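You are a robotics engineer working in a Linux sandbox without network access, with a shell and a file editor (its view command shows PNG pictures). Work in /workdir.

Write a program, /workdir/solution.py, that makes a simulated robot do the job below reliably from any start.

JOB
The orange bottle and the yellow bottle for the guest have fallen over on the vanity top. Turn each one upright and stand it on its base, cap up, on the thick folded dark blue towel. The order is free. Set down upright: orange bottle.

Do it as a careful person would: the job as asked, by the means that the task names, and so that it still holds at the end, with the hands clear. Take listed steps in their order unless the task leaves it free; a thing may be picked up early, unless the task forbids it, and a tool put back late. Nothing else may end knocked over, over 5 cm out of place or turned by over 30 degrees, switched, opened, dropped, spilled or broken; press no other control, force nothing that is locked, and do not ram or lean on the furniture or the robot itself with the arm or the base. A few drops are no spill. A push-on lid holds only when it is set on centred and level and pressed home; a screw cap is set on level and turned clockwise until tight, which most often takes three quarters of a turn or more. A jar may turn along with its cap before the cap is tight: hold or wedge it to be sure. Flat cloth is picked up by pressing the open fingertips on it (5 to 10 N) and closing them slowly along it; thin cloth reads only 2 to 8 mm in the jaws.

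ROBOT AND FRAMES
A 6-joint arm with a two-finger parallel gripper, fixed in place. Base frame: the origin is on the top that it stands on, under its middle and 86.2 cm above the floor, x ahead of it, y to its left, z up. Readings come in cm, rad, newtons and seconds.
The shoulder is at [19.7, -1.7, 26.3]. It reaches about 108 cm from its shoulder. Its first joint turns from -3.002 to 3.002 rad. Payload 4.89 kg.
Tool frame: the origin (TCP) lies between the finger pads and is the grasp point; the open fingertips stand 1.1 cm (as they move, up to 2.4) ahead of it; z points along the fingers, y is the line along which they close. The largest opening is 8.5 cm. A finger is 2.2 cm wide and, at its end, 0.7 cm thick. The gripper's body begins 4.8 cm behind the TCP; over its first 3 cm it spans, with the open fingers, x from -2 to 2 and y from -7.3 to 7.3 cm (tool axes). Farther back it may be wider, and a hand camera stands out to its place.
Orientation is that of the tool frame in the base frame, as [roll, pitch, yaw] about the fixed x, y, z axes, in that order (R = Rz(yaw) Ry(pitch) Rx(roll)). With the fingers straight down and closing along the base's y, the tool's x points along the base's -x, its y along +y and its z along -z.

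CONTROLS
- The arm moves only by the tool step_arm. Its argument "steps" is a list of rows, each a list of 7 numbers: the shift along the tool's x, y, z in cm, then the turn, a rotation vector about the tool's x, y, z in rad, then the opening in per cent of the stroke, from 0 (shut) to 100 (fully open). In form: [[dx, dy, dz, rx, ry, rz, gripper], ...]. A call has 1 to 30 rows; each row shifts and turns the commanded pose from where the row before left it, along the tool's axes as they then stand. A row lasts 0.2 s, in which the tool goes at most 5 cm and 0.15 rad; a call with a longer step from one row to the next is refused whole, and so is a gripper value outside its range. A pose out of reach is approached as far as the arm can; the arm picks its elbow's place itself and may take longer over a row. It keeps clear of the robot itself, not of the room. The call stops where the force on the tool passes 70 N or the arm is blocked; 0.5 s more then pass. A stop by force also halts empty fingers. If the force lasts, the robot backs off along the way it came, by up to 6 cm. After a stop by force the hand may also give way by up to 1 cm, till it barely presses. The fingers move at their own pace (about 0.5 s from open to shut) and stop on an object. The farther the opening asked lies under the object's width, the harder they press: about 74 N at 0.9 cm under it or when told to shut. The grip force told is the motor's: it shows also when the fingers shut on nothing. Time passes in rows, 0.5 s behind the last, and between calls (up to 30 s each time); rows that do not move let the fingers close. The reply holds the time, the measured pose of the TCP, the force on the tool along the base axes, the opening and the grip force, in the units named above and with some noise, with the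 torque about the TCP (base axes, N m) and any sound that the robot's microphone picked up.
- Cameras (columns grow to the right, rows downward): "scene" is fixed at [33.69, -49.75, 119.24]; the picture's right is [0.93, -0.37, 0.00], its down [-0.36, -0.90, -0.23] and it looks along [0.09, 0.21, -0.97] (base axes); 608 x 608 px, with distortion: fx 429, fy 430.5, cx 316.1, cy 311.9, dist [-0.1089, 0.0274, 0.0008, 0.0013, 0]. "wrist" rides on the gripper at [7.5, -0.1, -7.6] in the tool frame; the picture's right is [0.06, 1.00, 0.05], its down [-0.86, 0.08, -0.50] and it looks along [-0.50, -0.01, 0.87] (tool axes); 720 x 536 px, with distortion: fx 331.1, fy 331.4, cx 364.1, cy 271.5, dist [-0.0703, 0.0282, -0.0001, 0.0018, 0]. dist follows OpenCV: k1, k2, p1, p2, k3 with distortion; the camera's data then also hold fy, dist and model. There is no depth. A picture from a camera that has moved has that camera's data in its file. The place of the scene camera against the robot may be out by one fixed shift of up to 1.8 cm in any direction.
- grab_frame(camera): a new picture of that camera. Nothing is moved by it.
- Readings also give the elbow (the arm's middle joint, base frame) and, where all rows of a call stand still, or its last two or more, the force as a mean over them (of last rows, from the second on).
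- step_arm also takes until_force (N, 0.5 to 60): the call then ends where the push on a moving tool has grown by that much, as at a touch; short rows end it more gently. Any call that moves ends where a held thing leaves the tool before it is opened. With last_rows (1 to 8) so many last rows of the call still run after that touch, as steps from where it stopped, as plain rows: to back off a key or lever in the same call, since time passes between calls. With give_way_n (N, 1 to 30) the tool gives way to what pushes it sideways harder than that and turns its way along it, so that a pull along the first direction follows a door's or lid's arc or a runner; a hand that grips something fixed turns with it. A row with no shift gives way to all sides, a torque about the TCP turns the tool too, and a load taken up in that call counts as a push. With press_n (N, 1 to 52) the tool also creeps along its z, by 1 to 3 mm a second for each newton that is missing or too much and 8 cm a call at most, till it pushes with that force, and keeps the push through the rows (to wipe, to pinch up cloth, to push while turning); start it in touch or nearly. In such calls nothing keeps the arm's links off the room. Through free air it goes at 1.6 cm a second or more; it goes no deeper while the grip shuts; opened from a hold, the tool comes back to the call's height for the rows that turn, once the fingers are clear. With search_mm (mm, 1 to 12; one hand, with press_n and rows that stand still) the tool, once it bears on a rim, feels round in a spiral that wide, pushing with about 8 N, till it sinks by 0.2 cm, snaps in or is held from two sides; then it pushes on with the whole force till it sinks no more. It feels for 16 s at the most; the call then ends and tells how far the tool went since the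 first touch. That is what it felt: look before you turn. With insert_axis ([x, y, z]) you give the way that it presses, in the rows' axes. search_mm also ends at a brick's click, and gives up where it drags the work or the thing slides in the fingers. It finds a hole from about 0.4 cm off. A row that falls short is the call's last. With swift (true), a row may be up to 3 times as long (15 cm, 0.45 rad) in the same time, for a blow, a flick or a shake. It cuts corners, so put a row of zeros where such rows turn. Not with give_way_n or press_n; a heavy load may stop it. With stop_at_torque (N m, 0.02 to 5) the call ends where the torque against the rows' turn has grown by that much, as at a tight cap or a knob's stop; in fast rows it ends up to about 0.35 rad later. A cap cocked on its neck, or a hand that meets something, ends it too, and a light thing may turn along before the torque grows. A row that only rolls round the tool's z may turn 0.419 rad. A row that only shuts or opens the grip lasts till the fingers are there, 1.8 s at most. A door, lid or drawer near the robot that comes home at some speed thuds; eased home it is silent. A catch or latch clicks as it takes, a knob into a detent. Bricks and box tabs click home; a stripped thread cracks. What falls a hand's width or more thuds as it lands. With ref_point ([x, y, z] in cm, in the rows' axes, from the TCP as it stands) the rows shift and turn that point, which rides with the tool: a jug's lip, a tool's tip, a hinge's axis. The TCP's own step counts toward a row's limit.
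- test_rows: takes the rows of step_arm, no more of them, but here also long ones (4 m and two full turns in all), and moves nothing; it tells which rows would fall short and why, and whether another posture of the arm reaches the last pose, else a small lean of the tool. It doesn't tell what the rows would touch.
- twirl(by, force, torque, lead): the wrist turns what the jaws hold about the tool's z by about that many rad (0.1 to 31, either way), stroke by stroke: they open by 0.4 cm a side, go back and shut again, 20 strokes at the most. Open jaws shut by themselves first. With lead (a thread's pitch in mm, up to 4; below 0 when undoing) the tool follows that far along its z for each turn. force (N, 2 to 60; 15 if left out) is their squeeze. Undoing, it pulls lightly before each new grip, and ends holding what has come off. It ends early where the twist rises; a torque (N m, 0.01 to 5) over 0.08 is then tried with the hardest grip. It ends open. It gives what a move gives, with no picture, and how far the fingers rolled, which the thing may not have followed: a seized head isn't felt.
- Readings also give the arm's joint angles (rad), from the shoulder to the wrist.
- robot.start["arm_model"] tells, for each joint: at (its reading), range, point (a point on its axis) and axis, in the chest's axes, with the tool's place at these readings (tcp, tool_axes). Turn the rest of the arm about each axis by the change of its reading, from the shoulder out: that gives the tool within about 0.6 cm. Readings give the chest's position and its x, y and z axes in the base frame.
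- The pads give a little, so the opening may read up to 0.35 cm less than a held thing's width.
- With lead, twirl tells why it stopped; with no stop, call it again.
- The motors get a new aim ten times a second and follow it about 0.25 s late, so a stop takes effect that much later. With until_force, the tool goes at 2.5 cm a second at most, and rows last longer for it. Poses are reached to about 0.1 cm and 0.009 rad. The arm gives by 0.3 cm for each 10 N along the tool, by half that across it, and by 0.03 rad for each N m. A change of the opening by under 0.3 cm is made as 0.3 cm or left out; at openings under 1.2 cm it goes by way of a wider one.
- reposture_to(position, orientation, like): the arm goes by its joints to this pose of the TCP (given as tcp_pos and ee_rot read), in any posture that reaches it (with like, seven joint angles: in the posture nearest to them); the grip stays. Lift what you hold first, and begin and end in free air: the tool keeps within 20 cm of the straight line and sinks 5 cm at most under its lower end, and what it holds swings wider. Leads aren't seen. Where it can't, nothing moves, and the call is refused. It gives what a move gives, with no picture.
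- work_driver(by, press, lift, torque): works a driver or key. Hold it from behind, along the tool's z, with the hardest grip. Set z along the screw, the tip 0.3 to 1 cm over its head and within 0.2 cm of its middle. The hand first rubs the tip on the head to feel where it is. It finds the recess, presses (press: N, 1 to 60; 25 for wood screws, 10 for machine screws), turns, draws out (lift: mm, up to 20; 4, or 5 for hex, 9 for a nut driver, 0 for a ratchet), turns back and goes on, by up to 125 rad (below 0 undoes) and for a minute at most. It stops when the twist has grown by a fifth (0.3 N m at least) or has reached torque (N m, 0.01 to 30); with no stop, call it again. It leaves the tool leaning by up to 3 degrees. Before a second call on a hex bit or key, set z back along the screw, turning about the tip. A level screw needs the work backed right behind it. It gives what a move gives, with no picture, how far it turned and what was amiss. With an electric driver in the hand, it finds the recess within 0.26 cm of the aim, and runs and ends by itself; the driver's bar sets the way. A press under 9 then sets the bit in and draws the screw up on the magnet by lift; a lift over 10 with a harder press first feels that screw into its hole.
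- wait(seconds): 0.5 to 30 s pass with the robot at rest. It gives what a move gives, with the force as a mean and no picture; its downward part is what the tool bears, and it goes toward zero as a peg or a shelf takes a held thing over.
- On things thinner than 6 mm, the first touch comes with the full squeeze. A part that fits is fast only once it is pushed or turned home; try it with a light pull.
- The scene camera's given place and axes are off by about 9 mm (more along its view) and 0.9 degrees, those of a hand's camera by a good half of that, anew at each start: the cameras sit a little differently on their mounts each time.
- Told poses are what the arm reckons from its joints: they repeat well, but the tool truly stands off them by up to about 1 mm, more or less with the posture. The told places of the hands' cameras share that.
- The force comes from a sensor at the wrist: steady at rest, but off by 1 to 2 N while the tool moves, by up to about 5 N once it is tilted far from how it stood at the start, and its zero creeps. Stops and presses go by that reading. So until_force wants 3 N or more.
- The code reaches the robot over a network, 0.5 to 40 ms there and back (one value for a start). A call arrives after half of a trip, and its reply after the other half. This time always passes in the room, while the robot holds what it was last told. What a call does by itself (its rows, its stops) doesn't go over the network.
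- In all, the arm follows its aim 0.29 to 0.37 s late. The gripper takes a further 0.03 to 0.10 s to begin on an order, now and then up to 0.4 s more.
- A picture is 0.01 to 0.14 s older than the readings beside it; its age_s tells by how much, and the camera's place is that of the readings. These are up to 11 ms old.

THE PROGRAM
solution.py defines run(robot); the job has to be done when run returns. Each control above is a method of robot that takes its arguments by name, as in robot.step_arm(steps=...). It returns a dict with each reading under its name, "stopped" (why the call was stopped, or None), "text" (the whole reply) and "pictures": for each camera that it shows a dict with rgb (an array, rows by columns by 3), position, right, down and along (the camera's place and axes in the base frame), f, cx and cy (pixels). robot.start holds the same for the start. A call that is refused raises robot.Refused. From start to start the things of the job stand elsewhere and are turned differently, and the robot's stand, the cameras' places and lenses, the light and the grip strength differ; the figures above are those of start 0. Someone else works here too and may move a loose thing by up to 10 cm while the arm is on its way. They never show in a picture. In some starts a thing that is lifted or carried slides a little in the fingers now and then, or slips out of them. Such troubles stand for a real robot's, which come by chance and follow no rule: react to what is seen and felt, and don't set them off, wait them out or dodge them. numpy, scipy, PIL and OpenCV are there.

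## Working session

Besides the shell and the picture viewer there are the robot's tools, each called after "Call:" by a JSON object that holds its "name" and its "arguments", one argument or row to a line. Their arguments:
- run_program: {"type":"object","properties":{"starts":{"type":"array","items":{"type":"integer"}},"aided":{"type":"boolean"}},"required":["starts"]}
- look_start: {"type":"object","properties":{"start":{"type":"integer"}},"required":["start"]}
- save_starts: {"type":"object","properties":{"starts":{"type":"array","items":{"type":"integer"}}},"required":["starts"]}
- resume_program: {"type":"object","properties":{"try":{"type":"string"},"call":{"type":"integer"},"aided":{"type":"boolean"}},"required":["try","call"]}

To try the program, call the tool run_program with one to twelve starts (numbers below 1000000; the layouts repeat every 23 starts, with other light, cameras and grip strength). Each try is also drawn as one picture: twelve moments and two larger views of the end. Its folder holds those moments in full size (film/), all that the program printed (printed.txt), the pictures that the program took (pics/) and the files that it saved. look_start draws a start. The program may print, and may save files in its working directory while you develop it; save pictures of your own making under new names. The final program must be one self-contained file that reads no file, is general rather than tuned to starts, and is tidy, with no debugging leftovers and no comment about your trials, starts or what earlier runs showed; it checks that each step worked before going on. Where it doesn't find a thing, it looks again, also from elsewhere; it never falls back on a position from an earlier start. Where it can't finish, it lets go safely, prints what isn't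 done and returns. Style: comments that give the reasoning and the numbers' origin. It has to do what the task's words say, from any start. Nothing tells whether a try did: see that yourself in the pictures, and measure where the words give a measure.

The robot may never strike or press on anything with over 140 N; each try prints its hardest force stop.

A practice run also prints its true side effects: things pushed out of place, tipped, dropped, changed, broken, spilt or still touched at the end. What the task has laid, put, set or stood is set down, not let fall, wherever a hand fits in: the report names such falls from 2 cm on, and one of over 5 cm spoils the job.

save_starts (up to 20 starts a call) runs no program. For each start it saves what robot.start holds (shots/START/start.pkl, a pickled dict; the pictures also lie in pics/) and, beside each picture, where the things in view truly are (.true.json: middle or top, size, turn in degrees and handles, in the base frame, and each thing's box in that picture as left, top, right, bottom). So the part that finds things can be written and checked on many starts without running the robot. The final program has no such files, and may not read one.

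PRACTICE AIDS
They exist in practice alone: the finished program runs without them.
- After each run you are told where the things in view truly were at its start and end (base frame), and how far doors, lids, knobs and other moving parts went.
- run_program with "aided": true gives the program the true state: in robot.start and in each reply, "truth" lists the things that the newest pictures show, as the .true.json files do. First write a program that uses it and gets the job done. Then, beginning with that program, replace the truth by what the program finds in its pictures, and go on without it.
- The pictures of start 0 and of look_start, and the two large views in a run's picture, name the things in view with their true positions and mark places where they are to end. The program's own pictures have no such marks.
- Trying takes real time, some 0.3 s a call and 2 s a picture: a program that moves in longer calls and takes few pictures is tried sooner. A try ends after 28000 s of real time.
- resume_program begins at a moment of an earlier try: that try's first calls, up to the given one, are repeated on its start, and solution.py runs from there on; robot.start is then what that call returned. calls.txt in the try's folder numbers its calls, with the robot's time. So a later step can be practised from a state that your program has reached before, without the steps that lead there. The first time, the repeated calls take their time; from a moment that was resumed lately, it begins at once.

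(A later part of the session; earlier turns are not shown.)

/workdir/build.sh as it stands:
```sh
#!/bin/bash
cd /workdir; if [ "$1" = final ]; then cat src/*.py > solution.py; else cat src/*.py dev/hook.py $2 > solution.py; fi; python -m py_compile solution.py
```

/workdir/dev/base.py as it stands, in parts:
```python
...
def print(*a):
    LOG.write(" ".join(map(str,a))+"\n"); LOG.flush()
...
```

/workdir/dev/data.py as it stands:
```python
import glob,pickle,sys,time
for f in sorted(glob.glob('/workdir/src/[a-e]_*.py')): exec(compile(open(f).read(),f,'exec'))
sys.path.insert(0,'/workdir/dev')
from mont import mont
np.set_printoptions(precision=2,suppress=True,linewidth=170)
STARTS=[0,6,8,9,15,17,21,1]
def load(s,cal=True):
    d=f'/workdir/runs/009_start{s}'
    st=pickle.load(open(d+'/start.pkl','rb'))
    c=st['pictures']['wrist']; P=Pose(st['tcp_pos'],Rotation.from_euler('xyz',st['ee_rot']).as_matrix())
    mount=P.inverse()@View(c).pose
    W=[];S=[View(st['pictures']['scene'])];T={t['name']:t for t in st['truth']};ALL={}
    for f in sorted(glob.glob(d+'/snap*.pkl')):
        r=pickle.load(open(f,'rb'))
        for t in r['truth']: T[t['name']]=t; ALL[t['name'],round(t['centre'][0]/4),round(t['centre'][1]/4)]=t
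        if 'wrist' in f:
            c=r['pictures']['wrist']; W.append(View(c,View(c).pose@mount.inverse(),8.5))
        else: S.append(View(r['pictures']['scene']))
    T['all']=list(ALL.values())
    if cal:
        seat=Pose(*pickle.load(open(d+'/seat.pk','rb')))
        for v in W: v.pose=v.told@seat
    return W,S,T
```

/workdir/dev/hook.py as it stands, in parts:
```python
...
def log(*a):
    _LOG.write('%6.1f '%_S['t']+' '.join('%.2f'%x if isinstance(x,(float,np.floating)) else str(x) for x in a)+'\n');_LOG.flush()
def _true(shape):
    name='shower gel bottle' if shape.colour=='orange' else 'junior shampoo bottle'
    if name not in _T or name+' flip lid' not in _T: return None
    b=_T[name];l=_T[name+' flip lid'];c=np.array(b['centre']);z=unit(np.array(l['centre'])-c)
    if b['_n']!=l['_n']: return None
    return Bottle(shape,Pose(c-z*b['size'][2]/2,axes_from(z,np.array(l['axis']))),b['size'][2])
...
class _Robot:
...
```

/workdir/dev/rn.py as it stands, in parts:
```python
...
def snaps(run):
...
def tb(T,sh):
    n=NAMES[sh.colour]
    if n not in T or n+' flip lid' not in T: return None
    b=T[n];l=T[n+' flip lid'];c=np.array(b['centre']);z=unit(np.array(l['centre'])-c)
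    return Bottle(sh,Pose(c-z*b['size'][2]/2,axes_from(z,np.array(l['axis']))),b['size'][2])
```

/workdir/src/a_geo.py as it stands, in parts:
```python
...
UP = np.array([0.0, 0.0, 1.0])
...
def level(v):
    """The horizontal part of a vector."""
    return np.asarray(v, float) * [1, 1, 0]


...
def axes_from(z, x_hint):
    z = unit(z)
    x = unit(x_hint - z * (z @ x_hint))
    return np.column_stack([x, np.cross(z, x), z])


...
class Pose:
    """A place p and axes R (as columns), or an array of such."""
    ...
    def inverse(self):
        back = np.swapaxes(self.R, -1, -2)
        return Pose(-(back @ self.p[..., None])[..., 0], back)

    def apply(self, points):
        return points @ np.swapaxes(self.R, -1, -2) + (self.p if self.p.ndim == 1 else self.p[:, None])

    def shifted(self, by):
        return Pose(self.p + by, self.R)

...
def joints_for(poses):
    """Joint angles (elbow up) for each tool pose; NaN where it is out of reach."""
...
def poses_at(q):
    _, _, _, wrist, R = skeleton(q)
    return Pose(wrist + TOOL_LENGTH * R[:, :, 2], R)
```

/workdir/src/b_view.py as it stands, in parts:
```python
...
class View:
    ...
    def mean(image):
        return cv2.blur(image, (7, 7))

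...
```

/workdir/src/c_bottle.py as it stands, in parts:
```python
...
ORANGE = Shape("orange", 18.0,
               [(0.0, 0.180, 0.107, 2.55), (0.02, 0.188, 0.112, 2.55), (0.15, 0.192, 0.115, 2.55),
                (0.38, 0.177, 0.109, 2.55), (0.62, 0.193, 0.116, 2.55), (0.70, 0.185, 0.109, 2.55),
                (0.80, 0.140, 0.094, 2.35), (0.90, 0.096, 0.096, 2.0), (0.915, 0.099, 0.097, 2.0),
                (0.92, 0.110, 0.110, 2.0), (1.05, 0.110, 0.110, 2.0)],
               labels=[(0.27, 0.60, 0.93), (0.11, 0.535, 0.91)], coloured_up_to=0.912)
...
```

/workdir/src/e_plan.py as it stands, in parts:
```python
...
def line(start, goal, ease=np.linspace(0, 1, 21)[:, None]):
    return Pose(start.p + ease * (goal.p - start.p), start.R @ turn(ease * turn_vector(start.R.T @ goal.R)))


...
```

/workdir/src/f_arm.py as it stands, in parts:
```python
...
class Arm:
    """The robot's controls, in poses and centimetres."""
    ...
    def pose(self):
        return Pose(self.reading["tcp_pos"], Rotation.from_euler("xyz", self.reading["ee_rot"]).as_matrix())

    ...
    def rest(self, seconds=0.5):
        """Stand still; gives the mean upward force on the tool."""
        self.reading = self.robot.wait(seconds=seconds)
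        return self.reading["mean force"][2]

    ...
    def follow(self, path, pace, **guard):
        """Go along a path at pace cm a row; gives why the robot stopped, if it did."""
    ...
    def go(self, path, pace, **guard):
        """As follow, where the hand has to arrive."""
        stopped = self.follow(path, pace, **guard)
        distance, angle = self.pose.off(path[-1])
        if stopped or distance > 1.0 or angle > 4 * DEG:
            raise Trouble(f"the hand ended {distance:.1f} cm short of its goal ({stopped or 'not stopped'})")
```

```bash
cd /workdir && ls runs | tail -20 && ls dev && cat dev/base.py && ls dev/e*.py
```

```text
003_start3
004_start14
005_start14
006_start14
006_start5
007_start14
008_start14
009_start0
009_start1
009_start15
009_start17
009_start21
009_start6
009_start8
009_start9
010_start15
010_start6
010_start8
010_start9
base.py
data.py
e1.py
e2.py
e3.py
e4.py
e5.py
hook.py
mont.py
rn.py
sn.py
t1.py
t10.py
t11.py
t2.py
t3.py
t4.py
t5.py
t6.py
t7.py
t8.py
t9.py
import numpy as np, pickle, time, os
from scipy.spatial.transform import Rotation as Rot
LOG=open("log.txt","w")
def print(*a):
    LOG.write(" ".join(map(str,a))+"\n"); LOG.flush()
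def unit(v):
    v=np.asarray(v,float); return v/np.linalg.norm(v)
def frame(z,xhint):
    z=unit(z); x=np.asarray(xhint,float); x=unit(x-z*(x@z)); return np.column_stack([x,np.cross(z,x),z])
class A:
    def __init__(s,robot):
        s.r=robot; s.last=robot.start; s.g=100; s.n=0
        s.truth={}
        s.upd(robot.start)
    def upd(s,r):
        for t in r.get('truth',[]) or []:
            s.truth[t['name']]=t
        if 'tcp_pos' in r: s.last=r
        return r
    def pose(s):
        return np.array(s.last['tcp_pos'],float),Rot.from_euler('xyz',s.last['ee_rot']).as_matrix()
    def move(s,p,R=None,step=4,turn=.13,**kw):
        p0,R0=s.pose(); p=np.array(p,float)
        if R is None: R=R0
        w=Rot.from_matrix(R0.T@R).as_rotvec()
        n=int(max(1,np.ceil(np.linalg.norm(p-p0)/step),np.ceil(np.linalg.norm(w)/turn)))
        rows=[]
        for i in range(n):
            Ri=R0@Rot.from_rotvec(w*i/n).as_matrix()
            rows.append([*map(float,Ri.T@(p-p0)/n),*map(float,w/n),s.g])
        for i in range(0,n,30):
            r=s.upd(s.r.step_arm(steps=rows[i:i+30],**kw))
            if r['stopped']: break
        p1,R1=s.pose()
        print('move',np.round(p,1),'err',np.round(p1-p,2),'%.3f'%Rot.from_matrix(R1.T@R).magnitude(),'t',r['t'],r['stopped'],'F',r['ft_force'],r['ft_torque'],'w',r['gripper_width'],r['finger_force'],'q',r['joint angles'],list(r.get('pictures',{})))
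        return r
    def grip(s,g,n=3):
        s.g=g
        r=s.upd(s.r.step_arm(steps=[[0,0,0,0,0,0,g]]*n))
        print('grip',g,'t',r['t'],r['stopped'],'F',r['ft_force'],r['ft_torque'],'w',r['gripper_width'],r['finger_force'])
        return r
    def snap(s,cam='wrist'):
        r=s.upd(s.r.grab_frame(camera=cam))
        pickle.dump(dict(r),open(f'snap{s.n:02d}_{cam}.pkl','wb')); s.n+=1
        return r
dev/e1.py
dev/e2.py
dev/e3.py
dev/e4.py
dev/e5.py
```

```bash
cd /workdir && cut -c1-230 runs/010_start8/log.txt | sed -n 30,100p; ls runs/010_start8 runs/010_start8/film
```

```text
  33.1     #30 step_arm 7  [33.9, 2.86, 42.3] F [1.1, -0.3, -0.5] w 8.53 0.00 q [-0.28 -0.26  1.81  1.06  1.69 -1.08] 
  34.1     #31 wait 0 {'seconds': 0.5} [33.91, 2.85, 42.3] F [1.16, -0.25, -0.63] w 8.53 0.10 q [-0.28 -0.26  1.81  1.06  1.69 -1.08] 
  34.1     snap 11 wrist
  34.1 map (0.0s)
  34.1 survey (13.2s) table -0.87 towel (array([45.84,  4.72,  4.63]), array([22.68, 16.49])) [45.7, 4.9, 1.8] 
         orange mid[53.86 23.08  2.01] ax[-0.98  0.21 -0.03] lean 91.4 L 17.8 | err[-0.24 -0.12  0.21] truetilt 88 
         yellow mid[89.66 30.12 17.57] ax[-0.    0.01  1.  ] lean 0.7 L 20.1 | err[-0.04 -0.08 -0.03] truetilt 0
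  34.1     test None | every row is in reach
  34.1 choose (4.0s) cost 0.54 tilt40.0 h0.400 s0.30 cam-1 w 6.32 uv [4.5 0. ] yaw 111.96
  53.9     #34 step_arm 22  [50.46, 23.98, 8.39] F [-1.7, 1.1, 1.9] w 8.53 0.10 q [ 0.41  0.66  2.4   3.68  1.97 -2.63] 
  54.9     #35 wait 0 {'seconds': 0.5} [50.45, 23.96, 8.38] F [-1.63, 1.07, 1.98] w 8.53 0.00 q [ 0.41  0.66  2.4   3.68  1.97 -2.63] 
  54.9     snap 12 wrist
  54.9 confirm (0.1s) orange mid[53.93 23.05  1.89] ax[-0.98  0.19  0.  ] lean 89.9 L 17.8 | err[-0.17 -0.15  0.09] ax[-0.05 -0.18 -1.12] truelean 88.8 L 18.3
  59.0     #37 step_arm 17 {'until_force': 7} [55.65, 22.63, 2.24] F [-1.7, 0.9, 2.2] w 8.53 0.00 q [ 0.33  0.87  2.27  3.79  1.91 -2.73] 
  60.5     #38 step_arm 3  [55.64, 22.67, 2.31] F [-1.73, 0.78, 2.64] w 6.53 46.20 q [ 0.33  0.87  2.27  3.79  1.91 -2.73] 
  62.5     #39 step_arm 7  [55.67, 22.62, 6.25] F [-1.5, 1.0, -3.6] w 6.53 46.80 q [ 0.33  0.75  2.3   3.7   1.92 -2.73] 
  63.5     #40 wait 0 {'seconds': 0.5} [55.67, 22.62, 6.24] F [-1.58, 1.02, -3.62] w 6.53 46.30 q [ 0.33  0.75  2.3   3.7   1.92 -2.73] 
  63.5     snap 13 wrist
  63.5 check_hold (0.1s) tilt40.0 h0.401 s0.30 cam-1 -> tilt43.5 h0.409 s0.24 cam-1 orange mid[54.07 22.92  6.06] ax[-0.98  0.21  0.04] lean 87.9 L 17.8 | err[-0.13 -0.08  0.36] ax[0.12 0.45 0.89] truelean 88.8 L 18.3
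  70.3     #42 step_arm 30  [56.87, 15.26, 7.83] F [0.7, 1.4, -4.0] w 6.53 46.50 q [ 0.21  0.53  2.04  2.58  1.96 -0.2 ] 
  77.0     #43 step_arm 30  [50.75, 6.93, 14.75] F [0.2, 1.6, -4.9] w 6.53 46.70 q [0.09 0.51 1.76 1.61 2.01 2.48] 
  78.2     #44 step_arm 3  [50.25, 6.48, 13.92] F [-0.5, 1.4, -4.9] w 6.53 46.90 q [0.08 0.54 1.75 1.58 2.02 2.65] 
  79.3     #45 wait 0 {'seconds': 0.5} [50.23, 6.48, 13.93] F [-0.17, 1.29, -4.83] w 6.53 46.40 q [0.08 0.53 1.76 1.58 2.02 2.65] 
  79.3     snap 14 wrist
  79.3 check_hold (0.1s) tilt43.5 h0.409 s0.24 cam-1 -> tilt44.8 h0.439 s0.80 cam-1 orange mid[49.68  5.94 15.03] ax[0.03 0.01 1.  ] lean 1.5 L 17.8 | err[-0.22 -0.16 -0.37] ax[ 2.09  0.94 -0.01] truelean 0.8 L 18.3
  80.8     #47 step_arm 4  [50.66, 6.82, 14.41] F [-0.2, 1.4, -5.2] w 6.53 46.20 q [0.08 0.53 1.75 1.59 2.   2.66] 
  81.8     #48 wait 0 {'seconds': 0.5} [50.64, 6.79, 14.4] F [-0.18, 1.12, -5.3] w 6.53 46.40 q [0.08 0.53 1.75 1.59 2.   2.66] 
  81.8     snap 15 wrist
  81.8 check_hold (0.1s) tilt44.8 h0.439 s0.80 cam-1 -> tilt42.9 h0.432 s0.86 cam-1 orange mid[50.01  6.15 15.59] ax[-0.02 -0.02  1.  ] lean 1.8 L 17.8 | err[-0.29 -0.25 -0.31] ax[0.34 0.12 0.01] truelean 2.1 L 18.3
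  82.9     #50 wait 0 {'seconds': 0.5} [50.64, 6.79, 14.4] F [-0.16, 1.08, -5.27] w 6.53 46.40 q [0.08 0.53 1.75 1.59 2.   2.66] 
  84.9     #51 step_arm 7 {'until_force': 8} [50.67, 6.76, 11.38] F [0.1, 1.0, -3.6] w 6.53 46.40 q [0.08 0.57 1.77 1.66 2.   2.66] 
  89.3     #52 step_arm 24 {'until_force': 20.0} [50.86, 6.86, 9.4] F [-0.4, 0.6, 6.7] w 6.53 46.10 q [0.08 0.61 1.77 1.69 2.01 2.67] stopped in row 19: the force on the tool changed by as much as was asked; the commanded pose now
  90.8     #53 wait 0 {'seconds': 1.0} [50.72, 6.78, 9.43] F [-0.25, 0.64, 6.17] w 6.53 46.40 q [0.08 0.61 1.77 1.7  2.   2.66] 
  91.8     #54 step_arm 2  [50.68, 6.82, 9.57] F [0.0, 0.6, 3.7] w 6.53 46.60 q [0.08 0.6  1.78 1.7  2.   2.66] 
  92.8     #55 wait 0 {'seconds': 0.5} [50.71, 6.81, 9.58] F [-0.09, 0.62, 3.46] w 6.53 46.40 q [0.08 0.6  1.77 1.7  2.   2.66] 
  93.7     #56 step_arm 1  [50.71, 6.82, 9.66] F [-0.1, 0.6, 2.0] w 6.53 46.30 q [0.08 0.6  1.77 1.7  2.   2.66] 
  94.7     #57 wait 0 {'seconds': 0.5} [50.71, 6.82, 9.66] F [-0.17, 0.66, 2.2] w 6.53 46.10 q [0.08 0.6  1.77 1.7  2.   2.66] 
  95.5     #58 step_arm 1  [50.71, 6.8, 9.76] F [-0.2, 1.0, 0.7] w 6.53 46.80 q [0.08 0.6  1.77 1.69 2.   2.66] 
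  96.5     #59 wait 0 {'seconds': 0.5} [50.71, 6.8, 9.76] F [-0.25, 0.71, 0.66] w 6.53 46.50 q [0.08 0.6  1.77 1.69 2.   2.66] 
  98.3     #60 step_arm 3  [50.71, 6.79, 9.75] F [0.17, 0.93, -0.08] w 7.28 0.10 q [0.08 0.6  1.77 1.69 2.   2.66] 
  99.8     #61 step_arm 3  [50.71, 6.78, 9.74] F [0.09, 1.06, -0.23] w 8.53 0.00 q [0.08 0.6  1.77 1.69 2.   2.66] 
 101.8     #62 wait 0 {'seconds': 1.5} [50.71, 6.79, 9.74] F [0.02, 1.09, -0.28] w 8.53 0.30 q [0.08 0.6  1.77 1.69 2.   2.66] 
 101.8     snap 16 wrist
 101.8 let_go (0.1s) orange mid[50.45  5.33 11.02] ax[ 0.02 -0.1   0.99] lean 6.0 L 17.8 | err[-0.25  0.03 -0.28] ax[-0.21  1.16  0.14] truelean 7.2 L 18.3
 104.7     #64 step_arm 11  [54.98, 10.49, 16.87] F [-0.4, 1.1, -0.8] w 8.53 0.20 q [0.13 0.59 1.55 1.44 1.97 2.7 ] 
 105.9     #65 step_arm 3  [54.98, 10.49, 16.86] F [-0.37, 1.15, -0.58] w 8.53 0.00 q [0.13 0.59 1.55 1.44 1.97 2.7 ] 
 105.9     test None | every row is in reach
 105.9 choose (2.2s) cost 0.43 tilt20.0 h0.740 s0.30 cam-1 w 4.12 uv [-4.5  0. ] yaw -128.04
 114.1     #67 step_arm 26  [82.08, 28.27, 25.11] F [-3.6, 0.4, 2.5] w 8.53 0.00 q [ 0.17  0.81  1.71  3.74  1.5  -0.04] 
 115.1     #68 wait 0 {'seconds': 0.5} [82.07, 28.23, 25.1] F [-3.65, 0.37, 2.44] w 8.53 0.00 q [ 0.17  0.81  1.71  3.74  1.5  -0.04] 
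 115.1     snap 17 wrist
 115.1 confirm (0.1s) yellow mid[89.49 30.17 17.88] ax[0.05 0.   1.  ] lean 2.7 L 20.1 | err[-0.21 -0.03  0.28] ax[ 3.22  0.2  -0.06] truelean 0.5 L 20.3
 119.6     #70 step_arm 19 {'until_force': 7} [89.42, 30.11, 22.71] F [-3.5, 0.7, 2.8] w 8.53 0.20 q [ 0.16  0.96  1.45  3.62  1.43 -0.07] 
 121.2     #71 step_arm 3  [89.41, 30.11, 22.76] F [-3.28, 0.55, 2.99] w 4.80 46.30 q [ 0.15  0.96  1.45  3.63  1.43 -0.07] 
 123.2     #72 step_arm 7  [89.43, 30.13, 26.8] F [-3.4, 0.6, 4.2] w 4.15 46.20 q [ 0.16  0.9   1.45  3.57  1.43 -0.07] 
 124.3     #73 wait 0 {'seconds': 0.5} [89.43, 30.12, 26.8] F [-3.08, 0.7, 4.68] w 4.15 46.30 q [ 0.15  0.9   1.45  3.57  1.43 -0.07] 
 124.3     snap 18 wrist
 124.3 check_hold (0.1s) tilt20.0 h0.739 s0.30 cam-1 -> tilt13.2 h0.812 s0.20 cam-1 yellow mid[89.02 29.78 20.53] ax[0.12 0.   0.99] lean 6.6 L 20.1 | err[-1.18 -0.52  2.93] ax[ 7.13 -0.97 -0.37] truelean 1.2 L 20.3
 131.1     #75 step_arm 30  [44.91, 0.69, 41.62] F [-0.9, -0.9, -4.4] w 4.15 46.10 q [-0.85 -0.12  1.9   0.85  0.83 -2.59] 
 133.3     #76 step_arm 8  [41.22, 3.01, 23.11] F [-1.8, -0.5, -2.8] w 4.15 47.30 q [-0.99  0.1   2.36  1.24  0.75 -2.93] 
 134.4     #77 wait 0 {'seconds': 0.5} [41.21, 3.02, 23.12] F [-1.92, -0.66, -3.16] w 4.15 46.60 q [-0.99  0.1   2.36  1.24  0.75 -2.93] 
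 134.4     snap 19 wrist
 134.4 check_hold (0.1s) tilt13.2 h0.812 s0.20 cam-1 -> tilt24.3 h0.818 s-0.96 cam-1 yellow mid[41.77  3.14 16.6 ] ax[ 0.01 -0.2   0.98] lean 11.6 L 20.1 | err[-0.43 -1.96  2.6 ] ax[ 5.49 -3.5  -0.4 ] truelean 9.4 L 20.3
 136.4     #79 step_arm 6  [40.85, 4.35, 23.11] F [-1.0, -0.9, -4.0] w 4.15 47.00 q [-0.92 -0.04  2.39  1.39  0.8  -2.81] 
 137.4     #80 wait 0 {'seconds': 0.5} [40.85, 4.34, 23.11] F [-1.06, -1.02, -3.97] w 4.15 46.70 q [-0.92 -0.04  2.39  1.39  0.8  -2.81] 
 137.4     snap 20 wrist
 137.4 check_hold (0.1s) tilt24.3 h0.818 s-0.96 cam-1 -> tilt5.7 h0.902 s1.37 cam-1 yellow mid[41.47  2.91 15.  ] ax[0.07 0.31 0.95] lean 18.4 L 20.1 | err[-0.43 -1.69  1.2 ] ax[ 9.45 14.93 -2.61] truelean 6.0 L 20.3
 137.4 Traceback (most recent call last):
  File "solution.py", line 1427, in run
    try: _run(_Robot(robot))
         ~~~~^^^^^^^^^^^^^^^
runs/010_start8:
calls.txt
film
film.png
log.txt
pics
printed.txt
room012.pkl
snap000.pkl
snap001.pkl
snap002.pkl
snap003.pkl
snap004.pkl
snap005.pkl
snap006.pkl
snap007.pkl
snap008.pkl
snap009.pkl
snap010.pkl
snap011.pkl
snap012.pkl
snap013.pkl
snap014.pkl
snap015.pkl
snap016.pkl
snap017.pkl
snap018.pkl
snap019.pkl
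snap020.pkl
solution.py

runs/010_start8/film:
00_0s.png
01_6s.png
02_17s.png
03_24s.png
04_49s.png
05_59s.png
06_77s.png
07_89s.png
08_100s.png
09_106s.png
10_121s.png
11_137s.png
```

```bash
cd /workdir && sed -n 36,56p runs/010_start8/calls.txt | cut -c1-150; python - <<'E'
import pickle
s=pickle.load(open('runs/010_start8/snap015.pkl','rb'))
for t in s['truth']:
    if any(k in t['name'] for k in('towel','gel')): print(t)
s=pickle.load(open('runs/010_start8/snap017.pkl','rb'))
for t in s['truth']:
    if any(k in t['name'] for k in('shampoo',)): print(t)
print(s['reading'])
E
cat dev/e5.py | head -50
```

```text
36 54.9 s grab_frame
37 59.0 s step_arm
38 60.5 s step_arm
39 62.5 s step_arm
40 63.5 s wait
41 63.5 s grab_frame
42 70.3 s step_arm
43 77.0 s step_arm
44 78.2 s step_arm
45 79.3 s wait
46 79.3 s grab_frame
47 80.8 s step_arm
48 81.8 s wait
49 81.8 s grab_frame
50 82.9 s wait
51 84.9 s step_arm
52 89.3 s step_arm
53 90.8 s wait
54 91.8 s step_arm
55 92.8 s wait
56 93.7 s step_arm
{'name': 'shower gel bottle', 'centre': [50.3, 6.4, 15.9], 'size': [7.1, 4.4, 18.3], 'yaw': -48.0, 'tilt': 2, 'foot_top_z': [6.7, 25.1]}
{'name': 'folded hand towel', 'centre': [43.3, 4.9, 1.8], 'corners': [[37.8, -8.5, 3.4], [57.6, 5.4, 1.7], [48.3, 18.0, 2.9], [29.0, 5.6, 3.5]], 'top_z': 4.7}
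{'name': 'shower gel bottle flip lid', 'centre': [50.0, 6.2, 25.6], 'handles': [[48.4, 4.8, 25.1]], 'moves': 'turns', 'axis': [-0.67, 0.74, 0.0], 'pivot': [51.5, 7.6, 25.2], 'now': -0.0, 'shut_open': [0.0, 150.0]}
{'name': 'junior shampoo bottle', 'centre': [89.7, 30.2, 17.6], 'size': [7.9, 4.6, 20.3], 'yaw': -175.0, 'tilt': 0, 'foot_top_z': [7.4, 27.7]}
{'name': 'junior shampoo bottle flip lid', 'centre': [89.6, 30.2, 28.3], 'handles': [[89.4, 32.5, 27.9]], 'moves': 'turns', 'axis': [1.0, 0.09, 0.0], 'pivot': [89.8, 28.1, 27.9], 'now': -0.0, 'shut_open': [0.0, 150.0]}
{'stopped': None, 'text': 't: 115.1\ntcp_pos: [82.07, 28.23, 25.1]\nee_rot: [-3.098, 1.222, -2.852]\nft_force: [-3.5, 0.3, 2.5]\nmean force: [-3.65, 0.37, 2.44]\nft_torque: [-0.08, 0.1, -0.17]\ngripper_width: 8.53\nfinger_force: 0.0\njoint angles: [0.168, 0.806, 0.0, 1.71, 3.738, 1.499, -0.042]\nelbow: [36.1, 5.8, 55.7]\nchest position: [-0.0, 0.01, 26.31]\nchest axes: [[1.0, 0.0, 0.0], [0.0, 1.0, 0.0], [0.0, 0.0, 1.0]]', 't': 115.1, 'tcp_pos': [82.07, 28.23, 25.1], 'ee_rot': [-3.098, 1.222, -2.852], 'ft_force': [-3.5, 0.3, 2.5], 'mean force': [-3.65, 0.37, 2.44], 'ft_torque': [-0.08, 0.1, -0.17], 'gripper_width': 8.53, 'finger_force': 0.0, 'joint angles': [0.168, 0.806, 0.0, 1.71, 3.738, 1.499, -0.042], 'elbow': [36.1, 5.8, 55.7], 'chest position': [-0.0, 0.01, 26.31], 'chest axes': [[1.0, 0.0, 0.0], [0.0, 1.0, 0.0], [0.0, 0.0, 1.0]]}
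def run(robot):
    a=A(robot)
    O=np.array(a.truth['shower gel bottle']['centre']);Y=np.array(a.truth['junior shampoo bottle']['centre']);T=np.array(a.truth['folded hand towel']['centre'])
    pickle.dump(dict(robot.start),open('start.pkl','wb'))
    c=robot.start['pictures']['wrist']; P=Pose(*a.pose())
    mount=P.inverse()@Pose(c['position'],np.column_stack([c['right'],c['down'],c['along']]))
    def view(eye,target,twist):
        for pull in np.arange(0,1,.05):
            e=eye+(np.r_[HUB[:2]+unit(eye[:2]-HUB[:2])*50,eye[2]]-eye)*pull
            out=turn(UP*twist)@unit(level(e-HUB))
            z=unit(target-e)
            R=turn(turn_between(-UP,z))@axes_from(-UP,np.cross(UP,out))
            P=Pose(e,R)@mount.inverse()
            q=joints_for([P])[0]
            if np.isfinite(q).all() and q[2]<2.4 and q[2]>.5: return P
    def go(P):
        if P is None: print('none');return
        if a.move(P.p,Rotation.from_matrix(P.R).as_matrix())['stopped']: raise SystemExit
        a.upd(robot.wait(seconds=.5))
        a.snap()
    if P.p[2]<38: a.move([*P.p[:2],38])
    d=unit(level(Y-T)); n=np.cross(UP,d); L=np.linalg.norm(level(Y-T))
    N=9
    for k in range(N):
        f=k/(N-1)
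        eye=level(T)+d*(2+(L-22)*f)+n*(5 if k%2 else -5)+UP*49
        go(view(eye,level(T)+d*(L-6)*f+UP*10*f,(.8,.6,.3,0,-.3,-.6,-.6,-.3,0)[k]))
    a.snap('scene')
    out=unit(level(Y-HUB)); side=np.cross(UP,out)
    if np.linalg.norm(level(Y-HUB))>60:
        for ang in (-.4,.5,1.2):
            go(view(Y-turn(UP*ang)@out*23+UP*18,Y,ang))
        a.move(a.pose()[0]+UP*3-out*15)
    out=unit(level(O-HUB))
    for ang in (0,1.57,3.14,4.71):
        go(view(O+turn(UP*ang)@out*9+UP*29,O,0))
    go(view(O+UP*19,O,0))
    a.snap('scene')
```

View /workdir/runs/010_start8/film.png

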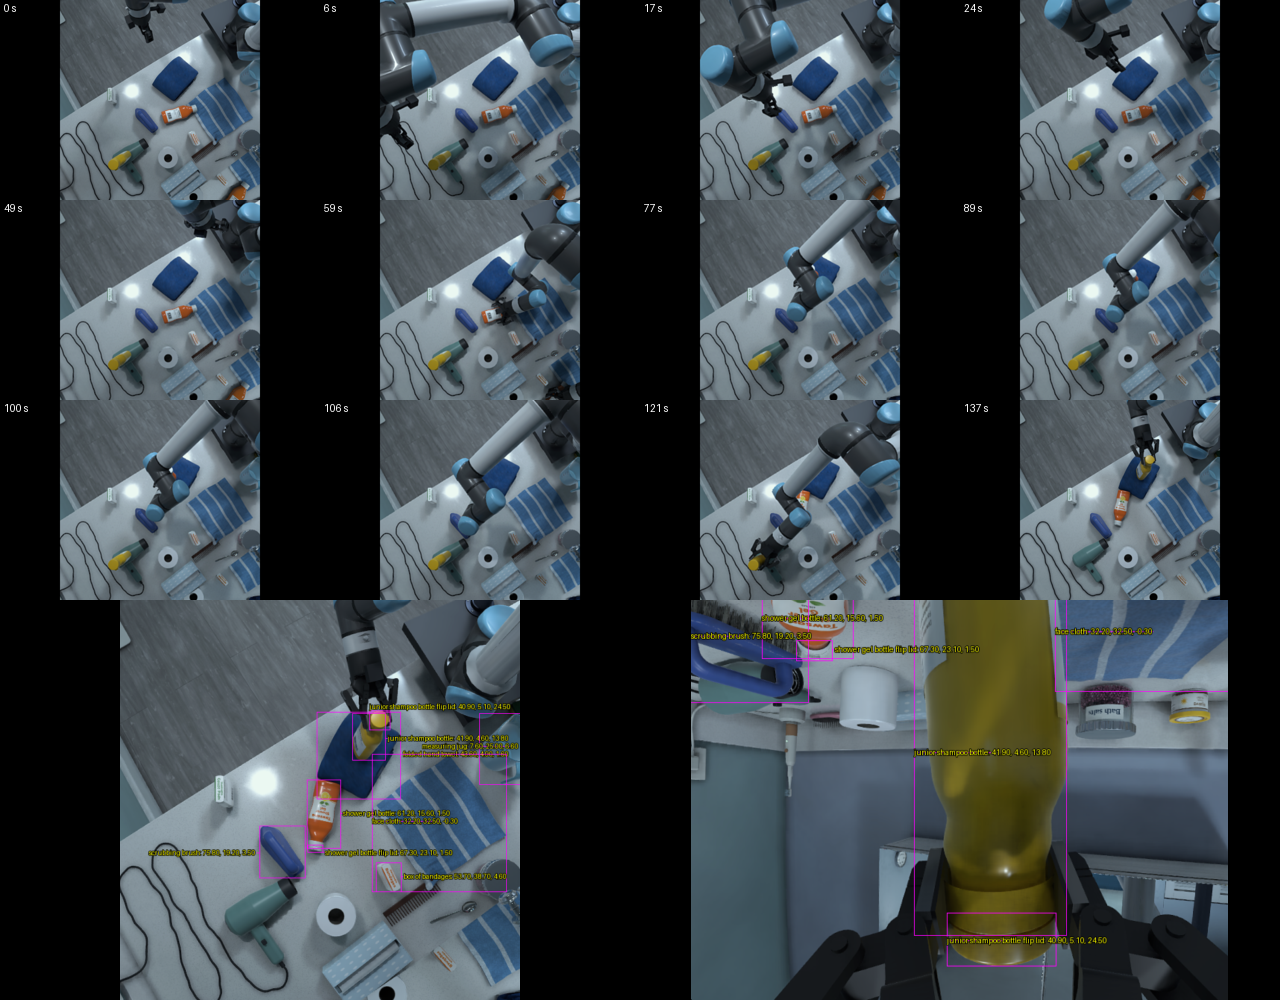

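```bash
cd /workdir
cat > dev/x1.py <<'E'

# ---- experiment: force curves of the towel
def xinit(robot):
    global R_,arm
    R_=_Robot(robot); arm=Arm(R_); return arm
def truth(shape,cam='wrist'):
    R_.grab_frame(camera=cam); return _true(shape)
def towelpose():
    t=_T['folded hand towel'];c=np.array(t['corners']);x=level(c[1]-c[0]+c[2]-c[3]);y=level(c[3]-c[0]+c[2]-c[1])
    if np.linalg.norm(x)<np.linalg.norm(y): x,y=y,x
    return Pose([*c.mean(0)[:2],t['top_z']],axes_from(UP,x)),np.linalg.norm(x)/2,np.linalg.norm(y)/2
def wrench(foot):
    r=arm.reading;F=np.array(r['mean force']);return F,np.array(r['ft_torque'])*100+np.cross(arm.pose.p-foot,F)
def run(robot):
  try:
    xinit(robot);arm.opening=0
    r=robot.wait(seconds=.5);log('keys',list(r.keys()),len(r.get('truth',[])))
    b=truth(ORANGE);hold=b.pose.inverse()@arm.pose
    R_.grab_frame(camera='scene');T,a_,b_=towelpose();log('towel',T.p,T.R[:,0],a_,b_)
    goal=poses_at(np.array([[0.08,0.53,1.75,1.59,2.,2.66]]))[0]
    st=goal@hold.inverse();Rz=axes_from(UP,st.R[:,0])
    q0=joints_for(arm.pose.shifted(15*UP));q1=joints_for(goal.shifted(10*UP))
    arm.go(line(arm.pose,arm.pose.shifted(15*UP)),3);arm.go(poses_at(q0+np.linspace(0,1,40)[:,None]*(q1-q0)),3);arm.rest()
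    b=truth(ORANGE);hold=b.pose.inverse()@arm.pose
    def at(u,v,z): return Pose(T.apply(np.array([u,v,z])),Rz)@hold
    def to(u,v,z,pace=1): arm.follow(line(arm.pose,at(u,v,z)),pace)
    def foot(): return (arm.pose@hold.inverse()).p
    to(4.5,0,1,3);arm.rest(1);F0,M0=wrench(foot())
    def curve(u,v,zs):
        for z in zs:
            to(u,v,z,.3);arm.rest();F,M=wrench(foot());F-=F0;M-=M0
            log('CURVE z %.2f F'%(foot()[2]-T.p[2]),F@Rz,'M',M@Rz)
    zs=[-.5,-1,-1.5,-2,-2.3,-2.6,-2.9,-3.3,-4,-3,-2.7,-2.4,-2,-1.5,-1,-.5,0,1]
    curve(4.5,0,zs);log('CURVE');to(4.5,0,8,3);R_.grab_frame(camera='wrist');to(4.5,0,1,3)
    curve(4.5,0,zs);log('CURVE')
    for du,dv in((2,0),(0,2),(-2,0),(0,-2)):
        to(4.5+du,dv,.5);to(4.5+du,dv,-4.2,.5);arm.rest();to(4.5+du,dv,.5)
    to(4.5,0,8,3);R_.grab_frame(camera='wrist');to(4.5,0,1,3)
    curve(4.5,0,zs)
    to(4.5,0,12,3);R_.grab_frame(camera='wrist')
  except Exception: log(traceback.format_exc())
E
./build.sh dev dev/x1.py
```

```text
(no output)
```

Call:
{"name": "resume_program", "arguments": {
  "try": "010_start8",
  "call": 41,
  "aided": true
}}

```text
start 8: the program ran to its end; ended at 83 s after 10 calls; force stops 0; side effects: shower gel is still touched; picture: runs/011_start8/film.png
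truly, at the start (base frame, cm): shower gel bottle middle [54.1, 23.2, 1.8], turned -101.0 degrees; folded hand towel middle [45.7, 4.9, 1.8]; junior shampoo bottle middle [89.7, 30.2, 17.6], turned -175.0 degrees; box of gauze pads middle [82.0, -1.7, 4.6], turned 65.0 degrees
truly, at the end (base frame, cm): shower gel bottle middle [50.2, 6.5, 25.6], turned -48.0 degrees; folded hand towel middle [45.7, 4.9, 1.8]; junior shampoo bottle middle [89.7, 30.2, 17.6], turned -175.0 degrees; shower gel bottle flip lid middle [49.9, 6.3, 35.3], turned to -0.0 degrees (shut 0.0, open 150.0); scrubbing brush middle [71.7, 18.1, 3.5], turned -76.0 degrees; box of bandages middle [53.7, 38.7, 4.6], turned 87.0 degrees; box of gauze pads middle [82.0, -1.7, 4.6], turned 65.0 degrees; face cloth middle [32.2, 32.5, -0.3], its own corners [[45.0, 48.0, 0.3], [17.2, 45.6, -0.2], [19.8, 17.3, -0.4], [47.8, 20.6, -0.2]], 100% lying open; toilet roll middle [70.3, 40.8, 4.0], turned -100.0 degrees
truly, parts that move: junior shampoo bottle flip lid turns from 0 (shut) to 150 (open) degrees: -0 at the start, -0 to -0 on the way, -0 at the end; hair dryer switch slides from 0 (shut) to 18 (open) mm: -0 at the start, -0 to -0 on the way, -0 at the end; right mirror door turns from 0 (shut) to 105 (open) degrees: 0 at the start, 0 to 0 on the way, 0 at the end; shower gel bottle flip lid turns from 0 (shut) to 150 (open) degrees: 0 at the start, 0 to 0.1 on the way, -0 at the end; top left vanity drawer slides from 0 (shut) to 615 (open) mm: 0 at the start, 0 to 0 on the way, 0 at the end; second left vanity drawer slides from 0 (shut) to 615 (open) mm: 0 at the start, 0 to 0 on the way, 0 at the end
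```

```bash
cd /workdir && cut -c1-200 runs/011_start8/log.txt | tail -20
```

```text
   0.0     snap 0 wrist
   0.0 keys ['stopped', 'text', 't', 'tcp_pos', 'ee_rot', 'ft_force', 'mean force', 'ft_torque', 'gripper_width', 'finger_force', 'joint angles', 'elbow', 'chest position', 'chest axes', 'truth', 'pic
   0.0     snap 1 wrist
   0.0     snap 2 scene
   0.0 towel [45.67  4.92  4.6 ] [ 0.93  0.36 -0.  ] 23.65 16.63
  67.1     #4 step_arm 9  [55.67, 22.65, 21.27] F [-1.5, 1.1, -3.0] w 6.53 46.30 q [ 0.33  0.3   2.3   3.25  1.92 -2.73] 
  73.7     #5 step_arm 30  [56.77, 15.36, 16.71] F [-0.2, 1.0, -4.2] w 6.53 46.80 q [ 0.21  0.34  2.    2.36  1.96 -0.19] 
  80.4     #6 step_arm 30  [51.07, 7.36, 23.23] F [0.0, 1.6, -4.7] w 6.53 46.40 q [0.09 0.4  1.67 1.42 2.   2.48] 
  81.7     #7 step_arm 3  [50.57, 6.91, 24.09] F [0.0, 1.6, -5.4] w 6.53 46.70 q [0.08 0.4  1.65 1.36 2.   2.66] 
  82.7     #8 wait 0 {'seconds': 0.5} [50.57, 6.91, 24.08] F [-0.06, 1.42, -5.46] w 6.53 46.70 q [0.08 0.4  1.65 1.36 2.   2.66] 
  82.7     snap 3 wrist
  82.7 Traceback (most recent call last):
  File "solution.py", line 1452, in run
    b=truth(ORANGE);hold=b.pose.inverse()@arm.pose
                         ^^^^^^
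AttributeError: 'NoneType' object has no attribute 'pose'
```

```bash
cd /workdir && grep keys runs/011_start8/log.txt | cut -c190-; sed -i "s/^    b=truth(ORANGE);hold=b.pose.inverse()@arm.pose$/    b=truth(ORANGE) or truth(ORANGE,'scene');hold=b.pose.inverse()@arm.pose/" dev/x1.py && ./build.sh dev dev/x1.py
```

```text
ruth', 'pictures'] 16
```

Call:
{"name": "resume_program", "arguments": {
  "try": "010_start8",
  "call": 41,
  "aided": true
}}

```text
start 8: the program ran to its end; ended at 65 s after 4 calls; force stops 0; side effects: shower gel is still touched; picture: runs/012_start8/film.png
truly, at the start (base frame, cm): shower gel bottle middle [54.1, 23.2, 1.8], turned -101.0 degrees; folded hand towel middle [45.7, 4.9, 1.8]; junior shampoo bottle middle [89.7, 30.2, 17.6], turned -175.0 degrees; box of gauze pads middle [82.0, -1.7, 4.6], turned 65.0 degrees
truly, at the end (base frame, cm): shower gel bottle middle [54.2, 23.0, 5.7], turned -102.0 degrees; folded hand towel middle [45.7, 4.9, 1.8]; junior shampoo bottle middle [89.7, 30.2, 17.6], turned -175.0 degrees; box of bandages middle [53.7, 38.7, 4.6], turned 87.0 degrees; scrubbing brush middle [71.7, 18.1, 3.5], turned -76.0 degrees; toilet roll middle [70.3, 40.8, 4.0], turned -100.0 degrees; face cloth middle [32.2, 32.5, -0.3], its own corners [[45.0, 48.0, 0.3], [17.2, 45.6, -0.2], [19.8, 17.3, -0.4], [47.8, 20.6, -0.2]], 100% lying open; wide-tooth comb middle [50.5, 48.5, -0.2], turned -173.0 degrees; hair dryer middle [86.1, 36.3, 2.3], turned -174.0 degrees; box of gauze pads middle [82.0, -1.7, 4.6], turned 65.0 degrees; tissue middle [69.4, 56.1, 2.8], its own corners [[77.7, 62.6, 2.2], [59.4, 59.6, 2.2], [60.0, 56.0, 6.2], [78.3, 59.0, 6.2]], 55% lying open; box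 middle [69.3, 56.6, 1.8], turned -171.0 degrees; hair dryer switch middle [90.2, 38.6, 4.1], slid to -0.0 (shut 0.0, open 1.8); teaspoon middle [41.9, 56.9, 0.0], turned 173.0 degrees; junior shampoo bottle flip lid middle [89.6, 30.2, 28.3], turned to -0.0 degrees (shut 0.0, open 150.0); bath salts lid middle [27.7, 53.9, 7.3], turned -166.0 degrees
truly, parts that move: hair dryer switch slides from 0 (shut) to 18 (open) mm: -0 at the start, -0 to -0 on the way, -0 at the end; junior shampoo bottle flip lid turns from 0 (shut) to 150 (open) degrees: -0 at the start, -0 to -0 on the way, -0 at the end
```

```bash
cd /workdir && grep -v '#' runs/012_start8/log.txt | cut -c1-100 | tail -70
```

```text
   0.0     snap 0 wrist
   0.0 keys ['stopped', 'text', 't', 'tcp_pos', 'ee_rot', 'ft_force', 'mean force', 'ft_torque', 'gr
   0.0     snap 1 wrist
   0.0     snap 2 scene
   0.0 Traceback (most recent call last):
  File "solution.py", line 1446, in run
    b=truth(ORANGE) or truth(ORANGE,'scene');hold=b.pose.inverse()@arm.pose
                                                  ^^^^^^
AttributeError: 'NoneType' object has no attribute 'pose'
```

```bash
cd /workdir && cat dev/rn.py && python - <<'E'
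exec(open('dev/rn.py').read())
get,N=snaps('010_start8')
v=get(14);b=tb(v.T,ORANGE);h=b.pose.inverse()@v.tool
s=open('dev/x1.py').read()
s=s.replace("    b=truth(ORANGE) or truth(ORANGE,'scene');hold=b.pose.inverse()@arm.pose\n","    hold=Pose(%s,%s)\n"%(h.p.tolist(),h.R.tolist()))
open('dev/x1.py','w').write(s)
E
./build.sh dev dev/x1.py
```

```text
exec(open('/workdir/dev/data.py').read())
NAMES={'orange':'shower gel bottle','yellow':'junior shampoo bottle'}
def snaps(run):
    d='/workdir/runs/'+run;rs=sorted(glob.glob(d+'/room*.pkl'))
    seat=Pose(*pickle.load(open(rs[0],'rb'))['seat']) if rs else Pose(np.zeros(3),np.eye(3))
    def get(n):
        r=pickle.load(open(d+'/snap%03d.pkl'%n,'rb'));rd=r['reading'];tool=Pose(rd['tcp_pos'],Rotation.from_euler('xyz',rd['ee_rot']).as_matrix())
        if 'wrist' in r['pictures']: v=View(r['pictures']['wrist'],tool,rd['gripper_width']);v.pose=v.told@seat
        else: v=View(r['pictures']['scene']);v.tool=tool
        v.T={t['name']:t for t in r.get('truth') or []};v.rd=rd;return v
    return get,len(glob.glob(d+'/snap*.pkl'))
def tb(T,sh):
    n=NAMES[sh.colour]
    if n not in T or n+' flip lid' not in T: return None
    b=T[n];l=T[n+' flip lid'];c=np.array(b['centre']);z=unit(np.array(l['centre'])-c)
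    return Bottle(sh,Pose(c-z*b['size'][2]/2,axes_from(z,np.array(l['axis']))),b['size'][2])
```

Call:
{"name": "resume_program", "arguments": {
  "try": "010_start8",
  "call": 41,
  "aided": true
}}

```text
start 8: the program ran to its end; ended at 237 s after 142 calls; force stops 0; side effects: shower gel is still touched; picture: runs/013_start8/film.png
truly, at the start (base frame, cm): shower gel bottle middle [54.1, 23.2, 1.8], turned -101.0 degrees; folded hand towel middle [45.7, 4.9, 1.8]; junior shampoo bottle middle [89.7, 30.2, 17.6], turned -175.0 degrees; box of gauze pads middle [82.0, -1.7, 4.6], turned 65.0 degrees
truly, at the end (base frame, cm): shower gel bottle middle [49.9, 6.4, 25.7], turned -45.0 degrees; folded hand towel middle [45.8, 4.9, 1.5]; junior shampoo bottle middle [89.7, 30.2, 17.6], turned -175.0 degrees; shower gel bottle flip lid middle [50.4, 6.6, 35.3], turned to -0.0 degrees (shut 0.0, open 150.0); scrubbing brush middle [71.7, 18.1, 3.5], turned -76.0 degrees; box of bandages middle [53.7, 38.7, 4.6], turned 87.0 degrees; box of gauze pads middle [82.0, -1.7, 4.6], turned 65.0 degrees; face cloth middle [32.2, 32.5, -0.3], its own corners [[45.0, 48.0, 0.3], [17.2, 45.6, -0.2], [19.8, 17.3, -0.4], [47.8, 20.6, -0.2]], 100% lying open; toilet roll middle [70.3, 40.8, 4.0], turned -100.0 degrees
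truly, parts that move: hair dryer switch slides from 0 (shut) to 18 (open) mm: -0 at the start, -0 to -0 on the way, -0 at the end; junior shampoo bottle flip lid turns from 0 (shut) to 150 (open) degrees: -0 at the start, -0 to -0 on the way, -0 at the end; shower gel bottle flip lid turns from 0 (shut) to 150 (open) degrees: -0 at the start, -0 to -0 on the way, -0 at the end
```

```bash
cd /workdir && grep -v '#' runs/013_start8/log.txt | cut -c1-100 | tail -70
```

```text
   0.0     snap 0 wrist
   0.0 keys ['stopped', 'text', 't', 'tcp_pos', 'ee_rot', 'ft_force', 'mean force', 'ft_torque', 'gr
   0.0     snap 1 scene
   0.0 towel [45.67  4.92  4.6 ] [ 0.93  0.36 -0.  ] 23.65 16.63
  88.7 CURVE z -0.41 F [-0.23 -0.06  0.65] M [ 0.07 -1.52 -1.18]
  90.7 CURVE z -1.00 F [-0.03 -0.19  1.25] M [-0.46  1.17  5.02]
  92.7 CURVE z -1.51 F [-0.13 -0.1   1.65] M [ 3.57 -2.96  0.92]
  94.8 CURVE z -1.96 F [ 0.22 -0.12  2.45] M [ 1.36 -0.92  0.08]
  96.8 CURVE z -2.28 F [-0.48  0.16  4.02] M [-4.4  -6.63 -1.22]
  98.8 CURVE z -2.54 F [-0.13 -0.3   6.62] M [3.87 2.63 3.95]
 100.9 CURVE z -2.76 F [-0.1  -0.03  9.87] M [ 4.19 -3.67 -0.1 ]
 102.9 CURVE z -3.06 F [-0.32 -0.12 18.15] M [  3.42 -10.14   0.84]
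 105.3 CURVE z -3.43 F [-0.15  0.62 35.65] M [ 7.11 -8.38  2.01]
 107.4 CURVE z -3.32 F [-0.56 -0.08 27.59] M [16.03 -5.88  1.69]
 109.6 CURVE z -3.01 F [-1.44 -0.37 15.67] M [  5.37 -13.24  -7.71]
 111.8 CURVE z -2.69 F [-0.45 -0.14  7.69] M [ 6.63 -3.94 -1.23]
 114.1 CURVE z -2.16 F [-0.46 -0.37  1.48] M [ 5.63 -2.58 -3.24]
 116.3 CURVE z -1.55 F [-0.17  0.03 -0.27] M [-2.81 -4.2  -1.09]
 118.3 CURVE z -1.00 F [ 0.03  0.04 -0.4 ] M [ 2.06 -0.25 -0.99]
 120.4 CURVE z -0.50 F [-0.41  0.16 -0.45] M [ 0.45 -5.43 -2.26]
 122.4 CURVE z 0.03 F [-0.09 -0.11 -0.45] M [ 6.12 -1.11  0.98]
 124.8 CURVE z 1.01 F [-0.06 -0.   -0.36] M [3.02 1.13 0.99]
 124.8 CURVE
 126.6     snap 2 wrist
 131.1 CURVE z -0.43 F [ 0.02 -0.15  0.18] M [-1.9   1.68  3.93]
 133.2 CURVE z -1.02 F [-0.08 -0.12  0.27] M [-2.94  1.29  1.95]
 135.2 CURVE z -1.48 F [-0.09 -0.03 -0.1 ] M [ 1.14 -1.01 -1.05]
 137.2 CURVE z -2.00 F [-0.42  0.35  1.3 ] M [-8.   -5.57 -0.16]
 139.2 CURVE z -2.26 F [-0.32  0.12  3.07] M [ 2.48 -1.49  2.78]
 141.3 CURVE z -2.52 F [-0.44 -0.13  5.96] M [ 1.66 -2.6   2.78]
 143.3 CURVE z -2.80 F [-0.39 -0.05 10.64] M [ 6.15 -1.43  3.85]
 145.3 CURVE z -3.07 F [-0.38  0.29 18.08] M [ 1.01 -4.5  -0.19]
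 147.8 CURVE z -3.44 F [-0.24  0.33 36.9 ] M [ 8.99 -4.63 -0.06]
 149.8 CURVE z -3.29 F [-0.44  0.11 27.63] M [12.08 -5.44 -1.27]
 151.8 CURVE z -3.04 F [-0.87 -0.21 16.38] M [ 4.71 -7.74 -3.47]
 154.1 CURVE z -2.67 F [-0.29  0.03  7.63] M [ 0.56 -5.1  -3.19]
 156.3 CURVE z -2.13 F [-0.26 -0.28  1.25] M [ 2.97 -0.5   0.89]
 158.5 CURVE z -1.55 F [-0.33  0.27 -0.41] M [-1.62 -5.26 -3.14]
 160.6 CURVE z -0.98 F [ 0.13 -0.1  -0.46] M [4.44 2.27 0.99]
 162.6 CURVE z -0.52 F [ 0.02 -0.02 -0.58] M [6.08 0.53 0.  ]
 164.6 CURVE z -0.00 F [-0.17  0.14 -0.43] M [-2.21 -2.73 -2.08]
 167.1 CURVE z 1.00 F [-0.14 -0.06 -0.41] M [ 3.39 -0.56 -1.14]
 167.1 CURVE
 194.2     snap 3 wrist
 198.7 CURVE z -0.50 F [-0.22  0.06  0.18] M [-6.79 -5.3  -1.15]
 200.7 CURVE z -0.94 F [-0.26 -0.12  0.07] M [-3.99 -4.11 -3.17]
 202.7 CURVE z -1.49 F [-0.31  0.03 -0.16] M [ 0.8  -7.07 -3.19]
 204.8 CURVE z -1.97 F [-0.58  0.08  1.52] M [-6.86 -7.69 -3.27]
 206.8 CURVE z -2.30 F [-0.14  0.13  3.58] M [-7.99 -7.01 -2.06]
 208.8 CURVE z -2.51 F [-0.62  0.19  5.75] M [ -0.29 -12.49  -5.31]
 210.8 CURVE z -2.77 F [-0.35  0.41 10.  ] M [-0.56 -8.34 -4.16]
 212.9 CURVE z -3.09 F [-0.22  0.16 18.72] M [ 3.07 -9.67 -1.07]
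 215.3 CURVE z -3.39 F [ 0.13  0.7  35.62] M [  5.84 -10.19  -2.82]
 217.3 CURVE z -3.28 F [-0.63 -0.13 27.76] M [ 9.59 -8.26 -3.3 ]
 219.4 CURVE z -3.04 F [-0.93  0.22 16.09] M [  6.6  -10.03  -4.47]
 221.6 CURVE z -2.64 F [-0.21 -0.03  6.93] M [ 4.29 -5.71 -2.19]
 223.8 CURVE z -2.18 F [-0.31  0.19  1.44] M [ 0.09 -4.24 -3.18]
 226.1 CURVE z -1.51 F [-0.05  0.18 -0.29] M [-2.52 -1.93 -2.  ]
 228.1 CURVE z -1.04 F [-0.36 -0.08 -0.43] M [ 3.02 -4.46 -4.22]
 230.1 CURVE z -0.43 F [-0.38 -0.01 -0.4 ] M [ 3.94 -6.3  -4.18]
 232.2 CURVE z -0.03 F [-0.18  0.13 -0.33] M [-1.16 -3.18 -4.07]
 234.6 CURVE z 1.00 F [-0.27  0.06 -0.23] M [-0.3  -4.61 -1.19]
 236.6     snap 4 wrist
```

```bash
cd /workdir && python - <<'E'
import pickle,cv2,numpy as np
ims=[]
for n in (2,3,4):
    r=pickle.load(open('runs/013_start8/snap%03d.pkl'%n,'rb'));im=r['pictures']['wrist']['rgb']
    ims.append(np.clip(im.astype(float)*2.0,0,255).astype(np.uint8))
    print([t for t in r['truth'] if 'towel' in t['name']])
ims.append(ims[0]*0)
cv2.imwrite('tmp/a.png',np.vstack([np.hstack(ims[:2]),np.hstack(ims[2:])])[...,::-1])
E
```

```text
[{'name': 'folded hand towel', 'centre': [45.8, 4.9, 1.6], 'corners': [[37.7, -7.1, 3.5], [59.8, 1.5, 1.8], [53.7, 16.6, -0.2], [31.8, 8.4, 3.5]], 'top_z': 4.6}]
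[{'name': 'folded hand towel', 'centre': [45.8, 4.9, 1.5], 'corners': [[37.8, -7.0, 3.5], [59.8, 1.6, 1.5], [53.5, 16.7, 2.7], [31.8, 8.4, 1.7]], 'top_z': 4.6}]
[{'name': 'folded hand towel', 'centre': [45.8, 4.9, 1.5], 'corners': [[37.8, -7.0, 3.5], [59.8, 1.6, 1.5], [53.5, 16.7, 2.7], [31.8, 8.4, 1.7]], 'top_z': 4.6}]
```

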